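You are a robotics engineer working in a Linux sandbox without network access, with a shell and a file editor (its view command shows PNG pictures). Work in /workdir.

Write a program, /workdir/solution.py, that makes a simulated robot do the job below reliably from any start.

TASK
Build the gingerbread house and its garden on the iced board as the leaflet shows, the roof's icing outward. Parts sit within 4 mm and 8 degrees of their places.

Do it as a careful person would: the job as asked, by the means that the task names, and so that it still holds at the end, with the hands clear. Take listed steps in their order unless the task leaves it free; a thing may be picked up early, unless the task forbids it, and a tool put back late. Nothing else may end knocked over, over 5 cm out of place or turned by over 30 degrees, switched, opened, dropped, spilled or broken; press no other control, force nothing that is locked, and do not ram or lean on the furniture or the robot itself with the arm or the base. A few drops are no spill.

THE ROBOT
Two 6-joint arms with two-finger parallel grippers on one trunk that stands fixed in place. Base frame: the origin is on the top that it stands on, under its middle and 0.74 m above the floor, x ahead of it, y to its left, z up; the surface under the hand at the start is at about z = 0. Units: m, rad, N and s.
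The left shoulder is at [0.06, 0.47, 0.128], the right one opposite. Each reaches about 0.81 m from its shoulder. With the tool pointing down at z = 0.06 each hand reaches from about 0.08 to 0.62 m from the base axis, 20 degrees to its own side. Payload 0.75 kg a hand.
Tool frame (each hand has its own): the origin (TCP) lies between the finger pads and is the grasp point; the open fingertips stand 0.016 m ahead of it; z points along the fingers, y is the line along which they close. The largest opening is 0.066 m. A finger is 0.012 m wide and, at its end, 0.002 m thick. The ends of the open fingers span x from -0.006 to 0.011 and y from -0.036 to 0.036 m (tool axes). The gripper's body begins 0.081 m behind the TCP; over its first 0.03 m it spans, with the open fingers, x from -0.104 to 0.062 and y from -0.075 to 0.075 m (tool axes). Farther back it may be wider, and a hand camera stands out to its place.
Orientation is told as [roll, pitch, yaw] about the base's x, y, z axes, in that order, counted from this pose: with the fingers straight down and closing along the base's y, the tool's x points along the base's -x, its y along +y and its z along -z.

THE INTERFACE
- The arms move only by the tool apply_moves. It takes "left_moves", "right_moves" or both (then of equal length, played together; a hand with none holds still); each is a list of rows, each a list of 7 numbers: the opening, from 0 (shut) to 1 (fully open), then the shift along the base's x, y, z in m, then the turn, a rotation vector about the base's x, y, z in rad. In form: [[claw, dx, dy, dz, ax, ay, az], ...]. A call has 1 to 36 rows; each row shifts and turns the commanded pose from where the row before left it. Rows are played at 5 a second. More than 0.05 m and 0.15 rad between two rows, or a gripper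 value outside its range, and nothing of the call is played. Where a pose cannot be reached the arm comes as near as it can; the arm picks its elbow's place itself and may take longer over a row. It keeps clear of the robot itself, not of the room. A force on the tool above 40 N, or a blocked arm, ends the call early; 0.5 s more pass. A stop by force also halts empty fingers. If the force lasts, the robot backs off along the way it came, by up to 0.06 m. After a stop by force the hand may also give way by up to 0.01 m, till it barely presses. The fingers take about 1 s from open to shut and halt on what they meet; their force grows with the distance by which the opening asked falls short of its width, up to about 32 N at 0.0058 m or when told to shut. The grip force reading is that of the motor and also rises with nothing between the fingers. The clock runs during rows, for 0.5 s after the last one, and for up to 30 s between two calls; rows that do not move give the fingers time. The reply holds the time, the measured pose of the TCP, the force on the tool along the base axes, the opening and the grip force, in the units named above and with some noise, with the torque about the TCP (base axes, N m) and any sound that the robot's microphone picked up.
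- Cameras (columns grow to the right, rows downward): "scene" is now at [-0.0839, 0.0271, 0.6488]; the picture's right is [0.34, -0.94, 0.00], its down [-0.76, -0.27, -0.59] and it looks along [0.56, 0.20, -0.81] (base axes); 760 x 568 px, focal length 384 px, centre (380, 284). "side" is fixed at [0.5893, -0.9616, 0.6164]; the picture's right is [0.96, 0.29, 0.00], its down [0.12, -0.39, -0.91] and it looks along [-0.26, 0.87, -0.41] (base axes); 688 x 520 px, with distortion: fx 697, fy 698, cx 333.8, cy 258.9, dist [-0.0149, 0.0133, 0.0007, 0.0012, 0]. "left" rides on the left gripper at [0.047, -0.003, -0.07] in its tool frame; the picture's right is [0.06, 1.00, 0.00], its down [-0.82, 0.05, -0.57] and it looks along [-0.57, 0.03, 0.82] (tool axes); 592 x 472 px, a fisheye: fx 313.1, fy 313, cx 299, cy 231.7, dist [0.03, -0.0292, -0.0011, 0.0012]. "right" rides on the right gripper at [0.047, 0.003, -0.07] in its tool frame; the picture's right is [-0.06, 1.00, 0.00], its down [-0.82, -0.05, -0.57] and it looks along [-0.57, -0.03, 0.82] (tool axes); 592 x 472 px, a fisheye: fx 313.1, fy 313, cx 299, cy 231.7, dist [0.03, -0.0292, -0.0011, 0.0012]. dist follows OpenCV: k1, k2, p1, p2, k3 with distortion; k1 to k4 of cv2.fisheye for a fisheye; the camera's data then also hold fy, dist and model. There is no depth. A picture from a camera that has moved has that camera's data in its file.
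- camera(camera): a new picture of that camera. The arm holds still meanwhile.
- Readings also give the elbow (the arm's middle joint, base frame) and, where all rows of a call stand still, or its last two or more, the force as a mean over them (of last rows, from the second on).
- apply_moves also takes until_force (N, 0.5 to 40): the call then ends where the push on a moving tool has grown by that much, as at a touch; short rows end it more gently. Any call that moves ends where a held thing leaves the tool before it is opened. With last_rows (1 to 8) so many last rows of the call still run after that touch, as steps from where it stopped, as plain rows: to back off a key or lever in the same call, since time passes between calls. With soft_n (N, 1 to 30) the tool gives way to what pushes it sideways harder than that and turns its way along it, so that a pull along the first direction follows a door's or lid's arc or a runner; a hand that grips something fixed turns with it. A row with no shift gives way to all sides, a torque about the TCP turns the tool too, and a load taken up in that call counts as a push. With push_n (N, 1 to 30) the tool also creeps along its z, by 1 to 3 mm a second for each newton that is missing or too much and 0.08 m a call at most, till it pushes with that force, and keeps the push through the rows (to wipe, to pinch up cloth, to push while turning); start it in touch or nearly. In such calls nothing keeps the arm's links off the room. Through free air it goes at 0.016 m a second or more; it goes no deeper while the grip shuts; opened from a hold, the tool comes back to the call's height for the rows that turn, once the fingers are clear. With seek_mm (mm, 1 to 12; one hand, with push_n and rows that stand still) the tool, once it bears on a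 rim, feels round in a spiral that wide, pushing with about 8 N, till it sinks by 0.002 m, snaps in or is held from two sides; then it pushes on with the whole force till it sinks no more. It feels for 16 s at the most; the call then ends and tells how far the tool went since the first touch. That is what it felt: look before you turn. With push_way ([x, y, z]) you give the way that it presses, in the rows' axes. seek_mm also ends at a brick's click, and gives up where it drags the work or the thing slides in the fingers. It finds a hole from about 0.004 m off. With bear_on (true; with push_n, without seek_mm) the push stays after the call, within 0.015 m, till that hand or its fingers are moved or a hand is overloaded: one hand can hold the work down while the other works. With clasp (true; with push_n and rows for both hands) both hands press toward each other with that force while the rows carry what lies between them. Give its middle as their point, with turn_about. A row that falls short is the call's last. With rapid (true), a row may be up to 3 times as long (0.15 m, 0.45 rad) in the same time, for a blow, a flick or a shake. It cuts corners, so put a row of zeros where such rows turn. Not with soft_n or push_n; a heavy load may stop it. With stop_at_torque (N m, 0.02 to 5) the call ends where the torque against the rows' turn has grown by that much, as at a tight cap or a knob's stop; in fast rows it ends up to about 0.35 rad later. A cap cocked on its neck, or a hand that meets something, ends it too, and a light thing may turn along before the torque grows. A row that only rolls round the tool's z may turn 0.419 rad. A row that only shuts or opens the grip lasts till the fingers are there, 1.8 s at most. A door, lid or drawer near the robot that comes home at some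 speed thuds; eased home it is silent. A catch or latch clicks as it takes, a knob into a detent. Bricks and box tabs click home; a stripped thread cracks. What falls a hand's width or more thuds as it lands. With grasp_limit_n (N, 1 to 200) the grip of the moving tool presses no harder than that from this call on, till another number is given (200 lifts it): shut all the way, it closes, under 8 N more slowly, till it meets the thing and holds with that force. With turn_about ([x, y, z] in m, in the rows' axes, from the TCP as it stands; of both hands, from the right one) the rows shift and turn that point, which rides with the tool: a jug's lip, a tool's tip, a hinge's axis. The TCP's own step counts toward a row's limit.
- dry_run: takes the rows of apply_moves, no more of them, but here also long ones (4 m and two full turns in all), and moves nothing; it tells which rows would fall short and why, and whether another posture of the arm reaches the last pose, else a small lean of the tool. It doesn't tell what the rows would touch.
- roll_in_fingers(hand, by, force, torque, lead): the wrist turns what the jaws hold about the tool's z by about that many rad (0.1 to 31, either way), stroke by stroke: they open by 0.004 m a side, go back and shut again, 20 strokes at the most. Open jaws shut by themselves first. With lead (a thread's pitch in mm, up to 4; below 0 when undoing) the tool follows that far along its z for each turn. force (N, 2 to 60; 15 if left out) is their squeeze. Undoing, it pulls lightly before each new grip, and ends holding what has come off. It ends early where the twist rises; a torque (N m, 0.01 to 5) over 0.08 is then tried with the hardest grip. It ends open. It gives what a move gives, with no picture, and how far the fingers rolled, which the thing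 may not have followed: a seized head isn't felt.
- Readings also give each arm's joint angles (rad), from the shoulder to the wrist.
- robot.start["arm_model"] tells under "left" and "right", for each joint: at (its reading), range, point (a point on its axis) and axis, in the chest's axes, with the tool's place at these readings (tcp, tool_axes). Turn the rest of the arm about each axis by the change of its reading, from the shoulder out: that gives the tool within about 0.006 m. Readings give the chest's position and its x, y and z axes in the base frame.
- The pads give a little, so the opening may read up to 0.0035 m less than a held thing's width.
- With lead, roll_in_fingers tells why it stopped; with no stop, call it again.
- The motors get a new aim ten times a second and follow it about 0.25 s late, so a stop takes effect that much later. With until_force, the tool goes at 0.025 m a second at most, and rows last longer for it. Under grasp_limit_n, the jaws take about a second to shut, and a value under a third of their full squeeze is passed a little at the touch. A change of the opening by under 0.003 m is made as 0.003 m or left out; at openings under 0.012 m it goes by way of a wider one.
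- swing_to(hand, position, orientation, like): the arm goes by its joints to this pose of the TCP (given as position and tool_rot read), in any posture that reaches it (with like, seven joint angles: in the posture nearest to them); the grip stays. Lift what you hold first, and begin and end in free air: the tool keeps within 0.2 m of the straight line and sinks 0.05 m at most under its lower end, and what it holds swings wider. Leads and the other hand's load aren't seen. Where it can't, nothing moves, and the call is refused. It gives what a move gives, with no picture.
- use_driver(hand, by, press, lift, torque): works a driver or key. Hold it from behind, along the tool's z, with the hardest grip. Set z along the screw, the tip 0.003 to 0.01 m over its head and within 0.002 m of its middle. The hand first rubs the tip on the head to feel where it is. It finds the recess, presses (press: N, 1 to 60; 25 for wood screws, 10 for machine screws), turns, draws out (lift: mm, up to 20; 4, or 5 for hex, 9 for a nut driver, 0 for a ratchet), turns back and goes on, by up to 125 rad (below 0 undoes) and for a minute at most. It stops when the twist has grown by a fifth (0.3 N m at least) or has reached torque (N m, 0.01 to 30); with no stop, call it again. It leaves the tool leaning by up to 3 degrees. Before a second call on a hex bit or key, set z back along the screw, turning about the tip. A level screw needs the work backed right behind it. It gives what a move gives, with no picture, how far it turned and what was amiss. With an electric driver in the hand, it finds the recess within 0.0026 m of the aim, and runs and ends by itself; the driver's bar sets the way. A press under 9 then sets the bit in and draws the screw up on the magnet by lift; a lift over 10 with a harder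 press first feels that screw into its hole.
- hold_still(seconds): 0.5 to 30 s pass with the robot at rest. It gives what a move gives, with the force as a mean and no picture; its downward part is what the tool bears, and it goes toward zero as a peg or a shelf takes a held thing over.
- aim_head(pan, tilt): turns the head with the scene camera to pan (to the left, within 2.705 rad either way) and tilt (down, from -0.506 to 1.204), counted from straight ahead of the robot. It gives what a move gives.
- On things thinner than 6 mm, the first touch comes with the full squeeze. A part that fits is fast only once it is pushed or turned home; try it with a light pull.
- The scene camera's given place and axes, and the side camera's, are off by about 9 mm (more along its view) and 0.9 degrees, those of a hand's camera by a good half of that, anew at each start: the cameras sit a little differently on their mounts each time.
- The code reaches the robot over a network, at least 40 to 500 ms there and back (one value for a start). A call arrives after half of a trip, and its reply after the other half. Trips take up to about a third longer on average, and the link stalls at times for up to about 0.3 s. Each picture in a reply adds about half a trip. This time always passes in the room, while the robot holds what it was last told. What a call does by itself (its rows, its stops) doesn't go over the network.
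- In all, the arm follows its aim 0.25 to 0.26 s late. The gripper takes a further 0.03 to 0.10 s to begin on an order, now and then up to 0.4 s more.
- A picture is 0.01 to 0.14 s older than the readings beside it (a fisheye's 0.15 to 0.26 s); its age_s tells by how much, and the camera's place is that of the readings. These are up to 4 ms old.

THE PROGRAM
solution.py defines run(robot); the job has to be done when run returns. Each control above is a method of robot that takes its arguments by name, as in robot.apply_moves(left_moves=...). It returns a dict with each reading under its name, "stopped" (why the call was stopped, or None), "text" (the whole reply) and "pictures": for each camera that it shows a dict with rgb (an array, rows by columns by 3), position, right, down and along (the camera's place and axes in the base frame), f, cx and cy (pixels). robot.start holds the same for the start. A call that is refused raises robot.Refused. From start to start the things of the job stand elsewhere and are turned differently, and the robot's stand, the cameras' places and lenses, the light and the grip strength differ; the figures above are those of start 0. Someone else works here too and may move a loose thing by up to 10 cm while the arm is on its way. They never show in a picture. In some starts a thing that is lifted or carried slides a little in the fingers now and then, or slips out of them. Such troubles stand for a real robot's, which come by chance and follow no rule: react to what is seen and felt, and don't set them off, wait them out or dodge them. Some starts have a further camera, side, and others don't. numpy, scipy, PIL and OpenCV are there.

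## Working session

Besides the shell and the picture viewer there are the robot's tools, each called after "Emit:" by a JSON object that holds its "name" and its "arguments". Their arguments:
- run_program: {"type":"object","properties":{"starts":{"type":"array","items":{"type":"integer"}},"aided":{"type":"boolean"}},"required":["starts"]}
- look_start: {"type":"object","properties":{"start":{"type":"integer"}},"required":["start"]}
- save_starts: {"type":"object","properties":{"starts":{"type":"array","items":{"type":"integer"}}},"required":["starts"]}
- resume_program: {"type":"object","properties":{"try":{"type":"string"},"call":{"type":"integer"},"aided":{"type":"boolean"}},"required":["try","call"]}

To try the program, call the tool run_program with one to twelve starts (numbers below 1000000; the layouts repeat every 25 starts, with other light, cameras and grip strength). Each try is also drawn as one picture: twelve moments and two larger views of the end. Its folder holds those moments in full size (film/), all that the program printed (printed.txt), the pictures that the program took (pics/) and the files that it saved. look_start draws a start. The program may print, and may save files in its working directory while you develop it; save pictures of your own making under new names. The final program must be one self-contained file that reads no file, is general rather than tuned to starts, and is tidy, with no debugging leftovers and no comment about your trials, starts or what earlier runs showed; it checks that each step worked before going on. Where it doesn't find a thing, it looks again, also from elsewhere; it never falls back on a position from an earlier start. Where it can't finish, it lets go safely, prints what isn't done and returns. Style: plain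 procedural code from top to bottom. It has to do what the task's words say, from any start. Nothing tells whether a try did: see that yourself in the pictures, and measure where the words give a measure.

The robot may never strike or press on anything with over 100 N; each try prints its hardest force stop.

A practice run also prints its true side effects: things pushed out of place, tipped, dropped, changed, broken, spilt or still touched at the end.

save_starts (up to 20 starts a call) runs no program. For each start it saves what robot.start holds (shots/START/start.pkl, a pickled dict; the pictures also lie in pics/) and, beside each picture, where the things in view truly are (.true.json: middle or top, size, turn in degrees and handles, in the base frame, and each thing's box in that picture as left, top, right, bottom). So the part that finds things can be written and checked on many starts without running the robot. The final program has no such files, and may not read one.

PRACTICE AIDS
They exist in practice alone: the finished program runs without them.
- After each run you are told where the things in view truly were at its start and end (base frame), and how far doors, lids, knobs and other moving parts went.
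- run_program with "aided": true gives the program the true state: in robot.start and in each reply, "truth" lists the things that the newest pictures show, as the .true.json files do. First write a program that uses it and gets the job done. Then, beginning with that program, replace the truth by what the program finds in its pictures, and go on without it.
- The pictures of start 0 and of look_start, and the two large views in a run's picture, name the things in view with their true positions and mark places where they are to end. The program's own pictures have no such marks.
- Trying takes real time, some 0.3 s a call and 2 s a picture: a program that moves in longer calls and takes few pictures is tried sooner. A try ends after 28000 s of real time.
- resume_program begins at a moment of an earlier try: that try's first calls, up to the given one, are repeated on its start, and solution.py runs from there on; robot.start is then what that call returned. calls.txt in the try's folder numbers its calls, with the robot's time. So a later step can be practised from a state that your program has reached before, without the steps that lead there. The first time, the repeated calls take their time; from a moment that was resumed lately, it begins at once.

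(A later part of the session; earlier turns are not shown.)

```bash
cd /workdir && cat src/a_base.py src/b_shapes.py
```

```text
"""Build the gingerbread house and its garden on the iced board.

Every thing is known by its shape and is found by fitting that shape's edges to the pictures of the hand
cameras.  Lengths are in metres and angles in radians unless a name or a comment says otherwise; a pose
is a 4 x 4 matrix.
"""
from contextlib import suppress
from functools import cache
from itertools import product

import cv2
import numpy as np
from scipy.linalg import block_diag
from scipy.ndimage import gaussian_filter1d, map_coordinates
from scipy.spatial import cKDTree
from scipy.spatial.transform import Rotation

MM = 0.001
DEG = np.pi / 180
HANDS = ("left", "right")
inv = np.linalg.inv
norm = np.linalg.norm


class Record:
    """A bundle of named values."""

    def __init__(self, **values):
        vars(self).update(values)


class Trouble(Exception):
    """A step could not be done."""


class NoWay(Trouble):
    """An arm could not set out."""


# ---------------------------------------------------------------- poses

def shift(x=0.0, y=0.0, z=0.0):
    pose = np.eye(4)
    pose[:3, 3] = x, y, z
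    return pose


def turn(axis, angle):
    i, j = {"x": (1, 2), "y": (2, 0), "z": (0, 1)}[axis]
    pose = np.eye(4)
    pose[i, i] = pose[j, j] = np.cos(angle)
    pose[j, i] = np.sin(angle)
    pose[i, j] = -pose[j, i]
    return pose


def from_vector(vector):
    """The pose for a shift and a rotation vector."""
    pose = shift(*vector[:3])
    pose[:3, :3] = cv2.Rodrigues(np.array(vector[3:], float))[0]
    return pose


def to_vector(pose):
    return np.r_[pose[:3, 3], Rotation.from_matrix(pose[:3, :3]).as_rotvec()]


def from_axes(x, z, origin):
    """The pose with this z axis and with its x axis as near to x as can be."""
    z = unit(np.array(z, float))
    x = unit(np.array(x, float) - z * np.dot(x, z))
    pose = shift(*origin)
    pose[:3, :3] = np.c_[x, np.cross(z, x), z]
    return pose


def apply(pose, points):
    return np.asarray(points) @ pose[:3, :3].T + pose[:3, 3]


def unit(vectors):
    return vectors / (norm(vectors, axis=-1, keepdims=True) + 1e-12)


def heading(pose):
    return np.arctan2(pose[1, 0], pose[0, 0])


def levelled(pose):
    """The same place and heading, standing flat on the table."""
    return shift(pose[0, 3], pose[1, 3]) @ turn("z", heading(pose))


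def apart(a, b):
    """The distance and the angle between two poses."""
    difference = to_vector(inv(a) @ b)
    return norm(difference[:3]), norm(difference[3:])


# ---------------------------------------------------------------- arm kinematics

SHOULDER = {"left": np.array([0.06, 0.47, 0.128]), "right": np.array([0.06, -0.47, 0.128])}
JOINT_SIGN = {"left": np.array([-1, 1, 1, -1, 1, -1]), "right": np.ones(6)}
JOINT_LOW = np.array([-2.5, -1.75, 0.6, -2.0, 0.22, -2.97])      # short of a straight elbow or wrist
JOINT_HIGH = np.array([2.5, 1.17, 3.0, 2.0, 2.15, 2.97])
UPPER_ARM, UPPER_BEND, FOREARM, WRIST_TO_TCP = np.hypot(0.06, 0.3), np.arctan2(0.06, 0.3), 0.3, 0.2
DOWN = np.diag([-1.0, 1.0, -1.0, 1.0])


def links(hand, q):
    """The poses of the elbow, the wrist and the tool at the joint angles q."""
    elbow = shift(*SHOULDER[hand]) @ turn("z", q[0]) @ turn("y", q[1]) @ shift(0.06, 0, 0.3) @ turn("y", q[2])
    wrist = elbow @ shift(z=FOREARM) @ turn("z", q[3]) @ turn("y", q[4])
    return elbow, wrist, wrist @ turn("z", q[5]) @ shift(z=WRIST_TO_TCP)


def forward(hand, q):
    return links(hand, q)[2]


def inverse(hand, tool, near=None):
    """The joint angles for a tool pose, elbow up, or None where the wrist is out of reach.

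    With near, they are those of the same posture; otherwise the wrist bends downward."""
    wrist = tool[:3, 3] - WRIST_TO_TCP * tool[:3, 2] - SHOULDER[hand]
    reach = norm(wrist)
    bend = (reach ** 2 - UPPER_ARM ** 2 - FOREARM ** 2) / (2 * UPPER_ARM * FOREARM)
    if abs(bend) > 1:
        return None
    bend = np.arccos(bend)
    lead = np.arctan2(FOREARM * np.sin(bend), UPPER_ARM + FOREARM * np.cos(bend))
    q = np.zeros(6)
    q[:3] = np.arctan2(wrist[1], wrist[0]), np.arccos(wrist[2] / reach) - lead - UPPER_BEND, bend + UPPER_BEND
    rest = (turn("z", q[0]) @ turn("y", q[1] + q[2]))[:3, :3].T @ tool[:3, :3]
    options = []
    for s in (1, -1):
        q[3:] = (np.arctan2(s * rest[1, 2], s * rest[0, 2]), s * np.arccos(np.clip(rest[2, 2], -1, 1)),
                 np.arctan2(s * rest[2, 1], -s * rest[2, 0]))
        options.append(q.copy() if near is None else near + (q - near + np.pi) % (2 * np.pi) - np.pi)
    return options[0] if near is None else min(options, key=lambda option: norm(option - near))


# ---------------------------------------------------------------- cameras

def fisheye_gain(k, angle):
    square = angle * angle
    return 1 + square * (k[0] + square * (k[1] + square * (k[2] + square * k[3])))


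def project(view, points):
    """The pixels of points that are given in the camera's frame."""
    if view.fisheye:
        radius = np.hypot(points[..., 0], points[..., 1]) + 1e-12
        angle = np.minimum(np.arctan2(radius, points[..., 2]), 1.5)
        scale = angle * fisheye_gain(view.dist, angle) / radius
    else:
        scale = 1 / np.maximum(points[..., 2], 1e-3)
    return points[..., :2] * scale[..., None] * view.focal + view.centre


def pixels(view, points):
    """The pixels of points that are given in the base frame."""
    return project(view, apply(inv(view.pose), points))


def rays(view, spots):
    """Unit directions through pixels, in the base frame."""
    flat = (np.asarray(spots, float) - view.centre) / view.focal
    radius = norm(flat, axis=-1, keepdims=True) + 1e-12
    angle = radius if view.fisheye else np.arctan(radius)
    for _ in range(8 if view.fisheye else 0):
        angle = np.minimum(radius / fisheye_gain(view.dist, angle), 1.5)
    return np.concatenate([flat / radius * np.sin(angle), np.cos(angle)], -1) @ view.pose[:3, :3].T


def in_frame(view, spots, border=4):
    height, width = view.rgb.shape[:2]
    inside = ((spots > border) & (spots < (width - 1 - border, height - 1 - border))).all(-1)
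    return inside & (norm(spots - view.centre, axis=-1) < 318) if view.fisheye else inside


def sample(image, spots, order=1):
    if image.ndim == 3:
        return np.stack([sample(image[..., c], spots, order) for c in range(image.shape[2])], -1)
    return map_coordinates(image, [spots[..., 1], spots[..., 0]], order=order, mode="nearest")


def make_view(picture):
    rgb = np.asarray(picture["rgb"], np.float32)
    return Record(rgb=rgb, hidden=np.zeros(rgb.shape[:2], np.uint8),
                  pose=from_axes(picture["right"], picture["along"], picture["position"]),
                  fisheye=picture.get("model") == "fisheye", dist=picture.get("dist"),
                  focal=np.array([picture["f"], picture.get("fy", picture["f"])]),
                  centre=np.array([picture["cx"], picture["cy"]]))


# ---------------------------------------------------------------- shapes
# A shape has a body (an outline in x and z, drawn out along y), points on its surface, and edges.
# Each row of edges holds a point, the normals of the two faces that meet there, and two colour cues, of which
# either may show.  A cue weighs the step in log red, green and blue from outside an edge to inside it.

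CUES = {"brown": (2.8, 0, -2.8), "wood": (5.0, 0, -5.0), "green": (-3.3, 3.3, 0), "red": (2.5, -2.5, 0),
        "yellow": (0, 2.5, -2.5), "dark": (-1.1, -1.1, -1.1), "white": (0, 3.0, 3.0),
        "striped": (0, -1.5, 4.5, 2.5, -2.5, 0)}
UP = np.array([0.0, 0.0, 1.0])


def spaced(a, b, step):
    """Points at the middles of equal pieces of the line from a to b."""
    a, b = np.array(a, float), np.array(b, float)
    count = max(1, int(round(norm(b - a) / step)))
    return a + (np.arange(count)[:, None] + 0.5) / count * (b - a)


def edge_rows(points_mm, face_a, face_b, cue):
    cues = np.resize(CUES[cue], (2, 3))
    return np.hstack(np.broadcast_arrays(np.asarray(points_mm) * MM, face_a, face_b, *cues))


def mark_rows(points_mm, outward, cue, facing=UP):
    """Edges of something flat that is drawn on a face."""
    return edge_rows(points_mm, facing + 0.001 * outward, 0.001 * outward - facing, cue)


def moved_edges(pose, edges):
    turned = edges[:, :9].reshape(-1, 3, 3) @ pose[:3, :3].T
    turned[:, 0] += pose[:3, 3]
    return np.c_[turned.reshape(-1, 9), edges[:, 9:]]


def oblong_mark(x, y, length, width, cue="dark", z=16):
    corners = np.array([(-length, -width), (length, -width), (length, width), (-length, width)]) / 2 + (x, y)
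    rows = []
    for a, b in zip(corners, np.roll(corners, -1, 0)):
        outward = unit(np.array([b[1] - a[1], a[0] - b[0], 0]))
        rows.append(mark_rows(spaced((*a, z), (*b, z), 4), outward, cue))
    return np.vstack(rows)


def round_mark(x, y, radius, z=16):
    angles = np.arange(8) * np.pi / 4
    outward = np.c_[np.cos(angles), np.sin(angles), 0 * angles]
    return mark_rows(outward * radius + (x, y, z), outward, "dark")


def mirrored(half):
    return np.array(half + [(-x, z) for x, z in half[::-1] if x], float)


def arc(x, z, radius, first, last, count):
    angles = np.linspace(first, last, count) * DEG
    return list(zip(x + radius * np.cos(angles), z + radius * np.sin(angles)))


def prism(half_outline, thickness, cue, step=2.5):
    """A plate from the right half of its outline, listed anticlockwise, in mm."""
    outline, y = mirrored(half_outline), thickness / 2
    corners = np.c_[outline[:, 0], 0 * outline[:, 0], outline[:, 1]]
    runs = unit(np.roll(corners, -1, 0) - corners)
    rims, across = np.cross(runs, (0, -1, 0)), np.array([0, 1.0, 0])
    edges, surface = [], []
    for k, (a, b) in enumerate(zip(corners, np.roll(corners, -1, 0))):
        for side in (across, -across):
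            edges.append(edge_rows(spaced(a, b, step) + side * y, side, rims[k], cue))
        if runs[k] @ rims[k - 1] < 0:
            edges.append(edge_rows(spaced(a - across * (y - 1), a + across * (y - 1), step * 0.6),
                                   rims[k - 1], rims[k], cue))
        for depth in np.linspace(-y, y, 2 + int(thickness / step / 1.4)):
            surface.append(np.vstack([a, spaced(a, b, 1.4 * step)]) + across * depth)
    low, high = outline.min(0), outline.max(0)
    surface += [[(x, -y, z), (x, y, z)] for x in np.arange(low[0], high[0], 1.4 * step)
                for z in np.arange(low[1], high[1], 1.4 * step)
                if cv2.pointPolygonTest(np.float32(outline), (x, z), True) > 1]
    return Record(outline=outline * MM, half=y * MM, cue=cue, round=False, height=high[1] * MM,
                  edges=np.vstack(edges), surface=np.vstack(surface) * MM)


def lathe(pieces):
    """A round thing about z from pieces, each a list of (radius, z) in mm with the cue of its outline, if any."""
    angles = np.arange(24) * np.pi / 12
    radial = np.c_[np.cos(angles), np.sin(angles), 0 * angles]
    between = unit(radial + np.roll(radial, 1, 0))
    edges, surface = [], []
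    for profile, cue in pieces:
        profile = np.array(profile, float)
        runs = unit(np.diff(profile, axis=0))
        facets = [between * run[1] - UP * run[0] for run in runs]
        for k, facet in enumerate(facets):
            for radius, z in spaced(profile[k], profile[k + 1], 2.5):
                surface.append(radial[::3] * radius + UP * z)
                if cue:
                    edges.append(edge_rows(radial * radius + UP * z, facet, np.roll(facet, -1, 0), cue))
            if k and cue:
                edges.append(edge_rows(between * profile[k, 0] + UP * profile[k, 1], facets[k - 1], facet, cue))
    outline = mirrored([corner for profile, _ in pieces for corner in profile]) * MM
    return Record(outline=outline, half=outline[:, 0].max(), cue=cue, round=True,
                  height=outline[:, 1].max(), edges=np.vstack(edges), surface=np.vstack(surface) * MM)


def slab(width, length, height, cue):
    return prism([(width / 2, 0), (width / 2, height)], length, cue, step=4)


HOLES = {"yellow": 122, "red": -115.4}


def board():
    """A red base under white icing, with the slots, the holes and the stones of the path."""
    shape = slab(280, 210, 16, "red")
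    shape.edges = np.vstack([shape.edges[shape.edges[:, 2] == 0], oblong_mark(0, 0, 280, 210, "white")]
                            + [oblong_mark(x, 32, 7.4, 126.4) for x in (-43, 43)]
                            + [oblong_mark(x, 20, 34.4, 7.4) for x in (-107, 107)]
                            + [oblong_mark(-58, -75, 38.4, 7.4), oblong_mark(58, -75, 67.4, 7.4)]
                            + [round_mark(x, -72, 2.7) for x in HOLES.values()]
                            + [round_mark(4 * (-1) ** k, -28 - 16 * k, 6) for k in range(5)])
    return shape


def notch(x, mouth, root):
    """A slot for a crossing plate, met from the left at the bottom or from the right at the top."""
    s = np.sign(root - mouth)
    side = [(-6.7, mouth), (-3.7, mouth + 3 * s), (-3.7, root)]
    return [(x + s * dx, z) for dx, z in side + [(-dx, z) for dx, z in side[::-1]]]


def gable(door):
    return prism(door + notch(43, 0, 37) + [(60, 0), (60, 50.5), (71, 66.6), (65.9, 71.7), (61, 66.8), (4.8, 123)], 6, "brown")


def lollipop(colour):
    collar = [(2, 8), (7.4, 8), (7.4, 11), (4, 14), (2, 14)]
    return lathe([([(0, 0), (2, 0), (2, 8)], None), (collar, colour), ([(2, 14), (2, 46)], None),
                  (arc(0, 57, 11, -80, 90, 13), colour)])


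WALL = prism([(62, 0), (62, 80)] + notch(43, 80, 43), 6, "brown")
DOOR_GABLE = gable(arc(0, 36.5, 14.5, 75, 0, 6) + [(14.5, 0)])
WINDOW_GABLE = gable([])
ROOF = prism([(62, 0), (62, 84)], 6, "brown")
LOWER_TREE = prism([(16, 0), (16, 16), (28, 16), (16, 36), (22.5, 36), (11.5, 58)] + notch(0, 58, 32.5)[:3], 6, "green")
POINTED_TREE = prism(notch(0, 0, 27)[3:] + [(16, 0), (16, 8), (28, 8), (16, 28), (22.5, 28), (10.5, 50), (15.2, 50),
                                            (0, 76)], 6, "green")
MAN = prism([(18, 0), (18, 8.5), (9.8, 27.5), (9.8, 36)] + arc(19.5, 41.2, 5.1, -90, 90, 7) + [(6, 46.6), (6, 50.5)]
            + arc(0, 59, 10.4, -40, 70, 7) + [(0, 69.5)], 6, "brown")
FENCE = prism([(32.5, 0), (32.5, 35), (26, 43), (19.5, 35), (13, 43), (6.5, 35), (0, 43)], 6, "brown")
STICK = lathe([([(0, 0), (6, 0), (6, 120), (0, 120)], "striped")])
LOLLIPOPS = {"yellow": lollipop("yellow"), "red": lollipop("red")}

BOARD = board()
RACK = slab(156, 240, 19.5, "wood")
TRAY = slab(165, 240, 20, "wood")


def leaflet():
    sheet, lean = prism([(210, 0), (210, 297)], 1, "white", step=6), turn("x", -30 * DEG)
    return Record(outline=None, cue="white", edges=moved_edges(lean, sheet.edges), surface=apply(lean, sheet.surface))


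LEAFLET = leaflet()


def box(x, y, z):
    return np.array(list(product(x, y, z))) * MM


def box_surface(x, y, z, step):
    ticks = [np.linspace(low, high, 2 + int((high - low) / step)) for low, high in (x, y, z)]
    return np.array([p for p in product(*ticks) if p[0] in x or p[1] in y or p[2] in z]) * MM


def tube(a, b, radius):
    angles = np.arange(20) * np.pi / 10
    ring = apply(from_axes((0.3, 0.9, 0.1), np.subtract(b, a), (0, 0, 0)), np.c_[np.cos(angles), np.sin(angles), 0 * angles])
    return (spaced(a, b, 0.012)[:, None] + radius * ring).reshape(-1, 3)


# The hand in the tool's frame, in mm: a finger's corners, its sharp edges, its cross-sections (z, x from, x to,
# y from, y to), and the boxes of the rail, the camera, the housing on the far side and the wrist.
FINGER = np.array([(-1.6, 0, 15.1), (9, 0, 15.1), (8.6, 2.4, 15), (-1.6, 2.4, 15), (-25, 6.5, -50), (-21, 26.5, -42),
                   (19.8, 26.5, -42), (21, 5.7, -42), (28, 7, -54), (28, 30, -54), (-25, 30, -54), (-25, 8, -68),
                   (20, 30, -68)]) * MM
FINGER_LINES = [((-2.3, 0.15, 12), (-24.3, 6.3, -48), (-1, 0, 0)), ((1, 0, 15.1), (7, 0, 15.1), (0, -0.5, 1)),
                ((9, 3.4, 11.8), (17.6, 21.7, -30.8), (1, 1, 0.3))]
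FINGER_SECTIONS = np.array([(-70, -27, 28, 8, 30), (-55, -27, 28, 7, 30), (-42, -22, 20, 5.7, 26.5), (15.1, -1.6, 9, 0, 2.4)])
HAND_BOXES = [((-22, 22), (-75, 75), (-110, -81)), ((22, 62), (-13, 13), (-100, -68)),
              ((-104, -60), (-30, 30), (-135, -95)), ((-60, -28), (-15, 15), (-150, -115)),
              ((-28, 28), (-30, 30), (-165, -110))]
PINCH_X = 3.7 * MM


def finger(points, gap, side):
    """Points of a finger, moved to their places at this gap."""
    return (points + (0, gap / 2, 0)) * (1, side, 1)


@cache
def hand_surface(gap_mm):
    """Points on the hand, each with the room that it needs around it."""
    points = []
    for z in (15.1, 12, 9, 5, 1, -4, -10, -16, -23, -32, -42, -55, -68):
        x0, x1, y0, y1 = (np.interp(z, FINGER_SECTIONS[:, 0], column) for column in FINGER_SECTIONS.T[1:])
        points.append(box(np.linspace(x0, x1, 3 + (z < 0)), np.linspace(y0, y1, 2 + (z < -20)), [z]))
    points = np.vstack([finger(np.vstack(points), gap_mm * MM, side) for side in (1, -1)]
                       + [box_surface(*sides, 16) for sides in HAND_BOXES])
    return points, np.interp(points[:, 2], (-0.08, -0.01), (0.007, 0))
```

```bash
cd /workdir && cat src/c_vision.py src/d_world.py
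```

```text
# ---------------------------------------------------------------- fitting shapes to pictures

RANDOM = np.random.default_rng(0)
CELL = 0.004
GAMMA = 2.2


def spread(shift_mm, turn_deg, about=(0, 0, 0)):
    """The covariance of a pose that may be shifted, and turned about a point, by so much."""
    sizes = np.r_[np.broadcast_to(shift_mm, 3) * MM, np.broadcast_to(turn_deg, 3) * DEG]
    return carried(shift(*about), np.diag(sizes ** 2))


def adjoint(pose):
    rotation = pose[:3, :3]
    return np.block([[rotation, np.cross(pose[:3, 3], rotation.T).T], [np.zeros((3, 3)), rotation]])


def carried(pose, covariance):
    """A covariance, told in the frame in which its own frame has this pose."""
    return adjoint(pose) @ covariance @ adjoint(pose).T


def cover(view, points, margin=4):
    """Mark what a convex body takes up in the picture as hidden."""
    points = np.vstack([(1 - t) * points[:, None] + t * points[None] for t in (0, 0.25, 0.5)]).reshape(-1, 3)
    points = apply(inv(view.pose), points)
    if (points[:, 2] > 0.005).any():
        hull = cv2.convexHull(np.int32(project(view, points[points[:, 2] > 0.005])))
        cv2.fillConvexPoly(view.hidden, hull, 1)
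        cv2.polylines(view.hidden, [hull], True, 1, 2 * margin)


def hits(shape, pose, eye, points, beyond):
    """Which rays from the eye pass through the body before they reach their points, or at all if beyond."""
    eye, points = apply(inv(pose), eye), apply(inv(pose), points)
    ray = points - eye + 1e-12
    enter, leave = np.sort([(y - eye[1]) / ray[:, 1] for y in (-shape.half, shape.half)], 0)
    enter, leave = np.maximum(enter, 0), np.minimum(leave, np.inf if beyond else 1)
    corner, run = shape.outline - eye[::2], np.roll(shape.outline, -1, 0) - shape.outline
    area = np.outer(ray[:, 0], run[:, 1]) - np.outer(ray[:, 2], run[:, 0]) + 1e-18
    reach = (corner[:, 0] * run[:, 1] - corner[:, 1] * run[:, 0]) / area
    part = (np.outer(ray[:, 2], corner[:, 0]) - np.outer(ray[:, 0], corner[:, 1])) / area
    crossing = (part >= 0) & (part < 1)
    before, within = (crossing & (reach < enter[:, None])).sum(1), (crossing & (reach < leave[:, None])).sum(1)
    return (enter < leave) & ((before % 2 == 1) | (within > before))


def contour(view, edges, pose, bodies):
    """The edges that show as outlines, with their pixels and with how these follow a small move of the pose.

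    Each body that may hide them is (shape, pose, margin in pixels, whether it also blinds edges before it)."""
    eye = view.pose[:3, 3]
    to_eye = unit(apply(inv(pose), eye) - edges[:, :3])
    a, b = (edges[:, 3:6] * to_eye).sum(1), (edges[:, 6:9] * to_eye).sum(1)
    index = np.flatnonzero(a * b < 0)
    outward = unit(edges[index, 3:6] * abs(b[index, None]) + edges[index, 6:9] * abs(a[index, None]))
    points, step = apply(pose, edges[index, :3]), outward @ pose[:3, :3].T
    spots = pixels(view, points)
    way = (pixels(view, points + 1e-5 * step) - spots) / 1e-5
    gain = norm(way, axis=1, keepdims=True) + 1e-9
    shown = in_frame(view, spots) & ((points - eye) @ view.pose[:3, 2] > 0.02) & (sample(view.hidden, spots, 0) == 0)
    for shape, place, margin, beyond in bodies:
        for offset in {0.3, margin, -margin} - {0}:
            probes = points + step / gain * offset
            shown[shown] = ~hits(shape, place, eye, probes[shown] + 0.004 * (eye - probes[shown]), beyond)
    slope = gain * np.c_[outward, np.cross(edges[index, :3], outward)]
    return Record(index=index[shown], spots=spots[shown], way=(way / gain)[shown], slope=slope[shown],
                  cues=edges[index[shown], 9:])


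def responses(view, outline, reach):
    """Along each outline's normal, in half pixels: how well each place fits the cue, and its sharpness."""
    steps = np.arange(-2 * reach - 8, 2 * reach + 9) / 2
    colours = sample(view.rgb, outline.spots[:, None] + steps[:, None] * outline.way[:, None])
    level = np.log(gaussian_filter1d(colours, 1.2, axis=1) + 12) @ outline.cues.reshape(-1, 2, 3).transpose(0, 2, 1)
    fitting = np.clip(level[:, 4:-12] - level[:, 12:-4], 0, 1).max(2)
    light = colours ** GAMMA / (colours.mean((1, 2), keepdims=True) + 1) ** (GAMMA - 1) / GAMMA
    sharpness = norm(gaussian_filter1d(light, 1.5, axis=1, order=1), axis=2)
    left, middle, right = sharpness[:, 7:-9], sharpness[:, 8:-8], sharpness[:, 9:-7]
    peak = (middle > left) & (middle >= right)
    offsets = steps[8:-8] + 0.25 * (left - right) / np.minimum(left - 2 * middle + right, -1e-6)
    return peak * fitting * np.clip(middle / 2.5, 0, 1), offsets


def doubts(slope, covariance):
    """By how many pixels each outline is uncertain."""
    return np.sqrt(((slope @ covariance) * slope).sum(1))


def best_guess(strength, slope, centre, covariance, reach):
    """The move that brings most outlines onto edges, found by drawing ever closer guesses.

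    Outlines that alone tell about some direction count for more."""
    belief, best, scatter = inv(covariance), centre, covariance
    worth = doubts(slope, inv(belief + slope.T @ slope)) ** 2 + 3 / len(slope)
    blurs = np.array([1.6, 2.5, 4, 7, 12, 20])
    tables = np.stack([np.minimum(gaussian_filter1d(strength, blur, axis=1, mode="constant") * blur * 2.5, 1)
                       for blur in blurs])
    rows = np.arange(len(slope))
    for _ in range(7):
        table = tables[np.minimum(np.searchsorted(blurs, 0.7 * doubts(slope, scatter)), 5), rows]
        guesses = best + RANDOM.standard_normal((600, 6)) @ np.linalg.cholesky(scatter).T
        columns = np.clip(np.rint(2 * (guesses @ slope.T + reach)), 0, 4 * reach).astype(int)
        score = 8 * table[rows, columns] @ worth - 0.5 * doubts(guesses - centre, belief) ** 2
        elite = guesses[np.argsort(-score)[:30]]
        best, scatter = elite[:8].mean(0), np.cov(elite.T) * 1.4 + 1e-6 * covariance
    return best


def fit(view, edges, prior, covariance, others=(), own=()):
    """Fit a pose to the picture, from a prior pose and its covariance.

    Gives the pose, the picture's information about it, how the picture pulls it from the prior, and the
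    count and share of the outlines that were found."""
    pose, swell = prior, 0.0
    for stage, shrink in enumerate((1, 0.4, 0.15, 0, 0, 0)):
        bodies = list(others) + [(shape, pose @ place, margin, beyond) for shape, place, margin, beyond in own]
        outline = contour(view, edges, pose, bodies)
        if len(outline.spots) < 6:
            return Record(count=0, share=0.0)
        reach = int(np.clip(3 * shrink * doubts(outline.slope, covariance).max(), 3, 60))
        strength, offsets = responses(view, outline, reach)
        back = to_vector(inv(pose) @ prior)
        if shrink:
            some = slice(None, None, 1 + len(strength) // 200)
            pose = pose @ from_vector(best_guess(strength[some], outline.slope[some], back * (stage == 0),
                                                 covariance * shrink ** 2, reach))
            continue
        rows, width = np.arange(len(strength)), 2.5 / (stage - 2)
        columns = np.argmax(strength * np.exp(-0.5 * (offsets / (width + 1)) ** 2), 1)
        strength, offsets = strength[rows, columns], offsets[rows, columns]
        strength *= strength > 0.3
        slope, move = np.c_[outline.slope, np.ones(len(rows))], np.r_[np.zeros(6), swell]
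        belief = block_diag(inv(covariance), 1 / 0.25 ** 2)
        for _ in range(4):
            misfit = offsets - slope @ move
            weights = strength / (1 + (misfit / (0.45 * width)) ** 2) ** 2 / (0.3 ** 2 * (1 + len(rows) / 60))
            normal = slope.T * weights @ slope
            move = np.linalg.solve(normal + belief, slope.T * weights @ offsets + belief @ np.r_[back, 0])
        pose, swell = pose @ from_vector(move[:6]), move[6]
    found = (strength > 0) & (abs(misfit) < 0.8)
    information = normal[:6, :6] - np.outer(normal[6, :6], normal[6, :6]) / (normal[6, 6] + belief[6, 6])
    return Record(pose=pose, information=information, pull=inv(covariance) @ to_vector(inv(prior) @ pose),
                  count=found.sum(), share=found.mean(), outline=outline, misfit=misfit, found=found, swell=swell)


def standing_scores(view, edges, around, span, headings):
    """How well a picture shows a thing that stands flat, for each heading and each cell within a span of a point."""
    inner, border = int(span / CELL), int(abs(edges[:, :2]).max() * 1.42 / CELL) + 2
    ticks = np.arange(-inner - border, inner + border + 1) * CELL
    grid = np.stack(np.meshgrid(around[0] + ticks, around[1] + ticks, [0.0], indexing="ij"), -1)[:, :, 0]
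    logs = np.log(cv2.GaussianBlur(view.rgb, (0, 0), 1.2) + 12)

    @cache
    def from_above(level):
        spots = np.float32(pixels(view, grid + UP * level * 0.005))
        shown = np.uint8(in_frame(view, spots) & (sample(view.hidden, spots, 0) == 0))
        return cv2.remap(logs, spots[..., 0], spots[..., 1], cv2.INTER_LINEAR), cv2.erode(shown, np.ones((3, 3)))

    @cache
    def evidence(level, cue, twelfth):
        picture, shown = from_above(level)
        along_x, along_y = np.gradient(picture @ np.float32(cue))
        fall = -2.5 * (along_x * np.cos(twelfth * np.pi / 6) + along_y * np.sin(twelfth * np.pi / 6))
        across = 2.5 * np.hypot(along_x, along_y)
        near = cv2.dilate(np.float32(np.clip(fall, 0, 1) * (fall > 0.85 * across) * shown), np.ones((3, 3)))
        return cv2.GaussianBlur(near, (0, 0), 0.8) - np.float32(0.25) * shown

    size = 2 * inner + 1
    scores = np.zeros((len(headings), size, size), np.float32)
    for score, angle in zip(scores, headings):
        turned = moved_edges(turn("z", angle), edges)
        to_eye = unit(view.pose[:3, 3] - turned[:, :3] - (*around[:2], 0))
        a, b = (turned[:, 3:6] * to_eye).sum(1), (turned[:, 6:9] * to_eye).sum(1)
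        outward = turned[:, 3:6] * abs(b[:, None]) + turned[:, 6:9] * abs(a[:, None])
        keys = np.rint(np.c_[turned[:, :2] / CELL + border, turned[:, 2] / 0.005,
                             np.arctan2(outward[:, 1], outward[:, 0]) * 6 / np.pi]).astype(int)
        index = np.flatnonzero(a * b < 0)
        for k in index[np.linspace(0, len(index) - 1, 220).astype(int)]:
            i, j, level, twelfth = keys[k]
            score += evidence(level, tuple(edges[k, 9:12]), twelfth % 12)[i:i + size, j:j + size]
    return scores


def search(views, edges, around, span, headings):
    """The likeliest places for a thing that stands flat within a span of a point, best first."""
    scores, best = sum(standing_scores(view, edges, around, span, headings) for view in views), []
    for k in np.argsort(-scores.max((1, 2))):
        cell = np.subtract(np.unravel_index(scores[k].argmax(), scores[k].shape), int(span / CELL))
        pose = shift(*(around[:2] + cell * CELL)) @ turn("z", headings[k])
        if all(max(np.divide(apart(pose, other), (0.015, 8 * DEG))) > 1 for other in best):
            best.append(pose)
    return best[:4]


def coloured(view, colour):
    """Where a picture shows a lollipop's colour."""
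    red, green, blue = np.log(cv2.GaussianBlur(view.rgb, (0, 0), 0.8) + 12).transpose(2, 0, 1)
    if colour == "red":
        return (red - green > 0.55) & (green - blue < 0.45 * (red - green) - 0.05) & (view.hidden == 0)
    return (green - blue > 0.7) & (red - green < 0.4 * (green - blue)) & (red > green - 0.05) & (view.hidden == 0)


def lying_lollipops(view, colour):
    """Poses of lollipops that would explain round spots of their colour."""
    mask = coloured(view, colour)
    count, labels, stats, centres = cv2.connectedComponentsWithStats(np.uint8(mask))
    poses = []
    for k in range(1, count):
        ray, (_, _, width, height, area) = rays(view, centres[k]), stats[k]
        if area < 25 or ray[2] > -0.3 or not 0.65 < width / height < 1.55 or area < 0.55 * width * height:
            continue
        distances = (np.array([0.011, 0.03]) - view.pose[2, 3]) / ray[2]
        wrong = abs(np.log(np.sqrt(area / np.pi) * distances / view.focal[0] / 0.011))
        if wrong.min() > 0.22:
            continue
        ball = view.pose[:3, 3] + ray * distances[np.argmin(wrong)]
        angles = np.arange(90) * 4 * DEG
        ways = np.c_[np.cos(angles), np.sin(angles), 0.09 + 0 * angles]
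        collars = sample(cv2.GaussianBlur(np.float32(mask & (labels != k)), (0, 0), width / 6),
                         pixels(view, ball - 0.0455 * ways))
        if collars.max() > 0.15:
            way = unit(ways[np.argmax(collars)])
            poses.append(from_axes(UP, way, ball - 0.057 * way))
    return poses


# ---------------------------------------------------------------- what is known about the room
# Things form a tree: each has a pose (local) on another thing or on the table.  One Kalman filter holds the
# errors of all these poses together with the errors of the arms' joint readings.

world = Record()
FLEX = spread(0.8, 0.25, (0, 0, -0.1))              # how far a hand strays from where its joints put it
NUDGE = spread((2, 2, 0.01), (0.01, 0.01, 1))       # how far a touch shifts a thing that stands on the table
ANYWHERE = spread((50, 50, 0.3), (0.05, 0.05, 20))
IN_SLOT = spread((0.7, 0.4, 0.2), (1, 0.1, 0.3))    # how a part may stand in a slot
LYING = spread((1.5, 2, 2), (3, 3, 0.01), (0, 0, 0.04))


def add_thing(name, shape=None, on=None, local=None, covariance=ANYWHERE, **more):
    first = len(world.covariance)
    world.covariance = block_diag(world.covariance, covariance)
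    world.things.append(Record(name=name, shape=shape, on=on, local=local, leeway=covariance,
                               rows=slice(first, first + 6), **more))
    return world.things[-1]


def where(thing):
    return thing.local if thing.on is None else where(thing.on) @ thing.local


def is_found(thing):
    return thing.local is not None and (thing.on is None or is_found(thing.on))


def solids(but=()):
    return [thing for thing in world.things if thing.shape and is_found(thing) and thing not in but]


def load_of(arm):
    return next((thing for thing in solids() if thing.on is arm), None)


def put(thing, on, local, covariance, leeway=None):
    """Begin anew with what is known about a thing; its leeway is how it may move there unnoticed."""
    thing.on, thing.local, thing.leeway = on, local, covariance if leeway is None else leeway
    world.covariance[thing.rows] = world.covariance[:, thing.rows] = 0
    loosen(thing, covariance)


def loosen(thing, covariance):
    world.covariance[thing.rows, thing.rows] += covariance


def influence(thing):
    """How each error shifts and turns the thing, in the base frame."""
    matrix = np.zeros((6, len(world.covariance))) if thing.on is None else influence(thing.on)
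    matrix[:, thing.rows] = getattr(thing, "axes", adjoint(where(thing)))
    return matrix


def relative(thing, other):
    """How each error shifts and turns the thing as seen from the other, in the thing's frame."""
    return adjoint(inv(where(thing))) @ (influence(thing) - influence(other))


def doubt(thing, other):
    rows = relative(thing, other)
    return rows @ world.covariance @ rows.T


def pose_arm(arm):
    """Work out an arm's joint angles and pose from its reading."""
    arm.q = arm.reading + arm.offsets
    arm.on.local = forward(arm.name, arm.q)
    nudged = [forward(arm.name, arm.q + 1e-6 * joint) @ inv(arm.on.local) for joint in np.eye(6)]
    arm.on.axes = np.array([(*pose[:3, 3], pose[2, 1], pose[0, 2], pose[1, 0]) for pose in nudged]).T / 1e-6


def note_joints(arm, reading):
    """Take in a new reading; the farther the hand has gone, the less is known of its flex."""
    distance, angle = apart(forward(arm.name, arm.reading), forward(arm.name, reading))
    way = (distance + 0.15 * angle) / 0.2
    kept = np.exp(-way / 2 - way ** 2)
    world.covariance[arm.rows] *= kept
    world.covariance[:, arm.rows] *= kept
    loosen(arm, (1 - kept ** 2) * FLEX)
    arm.local, arm.reading = from_vector(kept * to_vector(arm.local)), reading
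    pose_arm(arm)


def tool_reading(reply, hand):
    pose = shift(*reply[hand + "_position"])
    pose[:3, :3] = Rotation.from_euler("xyz", reply[hand + "_tool_rot"]).as_matrix()
    return pose @ DOWN


def joint_reading(reply, hand):
    rough = np.array(reply[hand + "_joint angles"])[[0, 1, 3, 4, 5, 6]] * JOINT_SIGN[hand]
    fine = inverse(hand, tool_reading(reply, hand), rough)
    return rough if fine is None else fine


def correct(errors):
    for thing in world.things:
        if thing.local is not None:
            thing.local = thing.local @ from_vector(errors[thing.rows])
    for arm in world.arms:
        arm.offsets = arm.offsets + errors[arm.on.rows]
        pose_arm(arm)


def blur_of(view, thing):
    """The error that is left in a fit however many outlines it has; most of it is in the distance."""
    middle = thing.shape.surface.mean(0) if thing.shape else np.zeros(3)
    single = thing in world.parts
    depth = np.r_[apply(inv(where(thing)), view.pose[:3, 3]) - middle, 0, 0, 0] * (0.012 if single else 0.003)
    return spread(0.1, 0.3 if single else 0.1, middle) * (9 if stock(thing) else 1) + np.outer(depth, depth)


def surprise(view, thing, result):
    """How far a fit lies from what was expected, in squared standard deviations."""
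    pull = result.information @ to_vector(inv(where(thing)) @ result.pose) + result.pull
    expected = doubt(thing, view.arm.camera) + blur_of(view, thing)
    return pull @ np.linalg.solve(result.information @ expected @ result.information + result.information
                                  + 1e-3 * inv(expected), pull)


def absorb(view, thing, result):
    """Correct all that is known by a fit."""
    camera, total = view.arm.camera, np.zeros(len(world.covariance))
    seen = inv(view.pose) @ result.pose
    for _ in range(3):
        rows = relative(thing, camera)
        expected = rows @ world.covariance @ rows.T + blur_of(view, thing)
        gain = world.covariance @ rows.T @ inv(np.eye(6) + result.information @ expected)
        miss = to_vector(inv(where(thing)) @ where(camera) @ seen) + rows @ total
        step = gain @ (result.information @ miss + result.pull) - total
        correct(step)
        total += step
    world.covariance -= gain @ result.information @ rows @ world.covariance
    world.covariance = (world.covariance + world.covariance.T) / 2
    view.pose = where(camera)


# ---------------------------------------------------------------- seeing things

def stock(thing):
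    """The parts that stand in the rack or the tray."""
    return [part for part in world.parts if part.on is thing] if thing in (world.rack, world.tray) else []


def figure(thing):
    """The edges by which a thing is known, and those of its own bodies that may hide them."""
    edges = np.vstack([thing.shape.edges] + [moved_edges(part.local, part.shape.edges) for part in stock(thing)])
    own = [(part.shape, part.local, 0, True) for part in stock(thing) if not part.shape.round]
    if thing in world.parts and not thing.shape.round:
        return edges, [(thing.shape, np.eye(4), 0, True)]
    return edges, own + [(thing.shape, np.eye(4), 0, False)] * bool(own)


def in_the_way(thing):
    """The bodies that may hide a thing's edges, or lie behind them in the same colour."""
    return [(other.shape, where(other), 3 * (other in world.parts), other.shape.cue == thing.shape.cue and other in world.parts)
            for other in solids([thing] + stock(thing)) if other.shape.outline is not None]


def mask_hands(view, tool, gap):
    """Hide what the camera's own fingers and the other arm take up in a view."""
    other = view.arm.other
    view.hidden = np.zeros_like(view.hidden)
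    view.hidden[425:] = 1
    for side in (1, -1):
        cover(view, apply(tool, finger(FINGER, gap, side)))
        cover(view, apply(where(other), finger(FINGER, other.gap, side)))
    for sides in HAND_BOXES:
        cover(view, apply(where(other), box(*sides)))
    elbow, wrist, _ = links(other.name, other.q)
    cover(view, apply(elbow, box((-35, 35), (-40, 40), (0, 320))))
    cover(view, apply(wrist, box((-35, 35), (-35, 35), (-20, 50))))


def photograph(arm):
    view = make_view(world.robot.camera(camera=arm.name)["pictures"][arm.name])
    note_joints(arm, inverse(arm.name, view.pose @ inv(arm.mount), arm.reading))
    view.arm, view.readings, view.gap = arm, [each.reading for each in world.arms], arm.gap
    view.pose = where(arm.camera)
    mask_hands(view, where(arm), arm.gap)
    arm.view = view
    return view


def is_good(result, count=25, share=0.5):
    return result.count >= count and result.share >= share


def is_edge_on(view, thing):
    """Whether a view shows a part too nearly along its face to tell where it has moved to."""
    if thing not in world.parts or thing.shape.round:
        return thing.on is view.arm
    return abs(unit(apply(inv(where(thing)), view.pose[:3, 3]) - thing.shape.surface.mean(0))[1]) < 0.2


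def sight(view, thing):
    """Look for a thing in a view where it should be, or moved within its leeway, and learn from it.

    It counts as moved only if it fits clearly better so."""
    (edges, own), edge_on = figure(thing), is_edge_on(view, thing)
    count, clear = 20 if thing in world.parts else 45, 0.72 if stock(thing) or thing.shape is STICK else 0.82
    expected = 2 * (doubt(thing, view.arm.camera) + blur_of(view, thing))
    results = []
    for slack in (0,) if edge_on else (0.05, 1, 1, 4):
        result = fit(view, edges, where(thing), expected + slack * thing.leeway, in_the_way(thing), own)
        if is_good(result, count, 0.73 * clear):
            result.moved = surprise(view, thing, result) > 20
            if not result.moved or result.share > 0.9 * clear and not edge_on:
                results.append(result)
                if result.share > clear and not result.moved:
                    break
    if not results:
        return False
    result = max(results, key=lambda each: each.count * each.share / (1.3 if each.moved else 1))
    if result.moved:
        loosen(thing, 4 * thing.leeway)
    absorb(view, thing, result)
    return True


def sight_fingers(view):
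    """Learn from the fingers' edges how the camera sits on its hand."""
    arm, rows = view.arm, []
    eye = arm.camera.local[:3, 3]
    for side, (a, b, outward) in product((1, -1), FINGER_LINES):
        a, b = finger(np.array([a, b]) * MM, view.gap, side)
        normal = unit(np.cross(b - a, eye - a))
        normal *= np.sign(normal @ np.multiply(outward, (1, side, 1)))
        rows.append(mark_rows(spaced(a / MM, b / MM, 1.2), normal, "dark", unit(eye - a)))
    bare = Record(**{**vars(view), "hidden": np.zeros_like(view.hidden)})
    result = fit(bare, np.vstack(rows), where(arm), 2 * (doubt(arm, arm.camera) + blur_of(view, arm)))
    if is_good(result, 60, 0.5):
        absorb(view, arm, result)
    mask_hands(view, where(arm), view.gap)


def discover(view, thing, around, span, headings, count):
    """Search a view for a thing that stands on the table."""
    (edges, own), camera = figure(thing), view.arm.camera
    shaky = influence(camera) @ world.covariance @ influence(camera).T
    results = [fit(view, edges, pose, spread(4, (0.1, 0.1, 2)) + carried(inv(pose), shaky), in_the_way(thing), own)
               for pose in search([view], edges, around, span, headings)]
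    result = max(results, key=lambda each: each.count * each.share)
    if not is_good(result, count, 0.6):
        return False
    put(thing, None, levelled(result.pose), ANYWHERE, NUDGE)
    absorb(view, thing, result)
    return True
```

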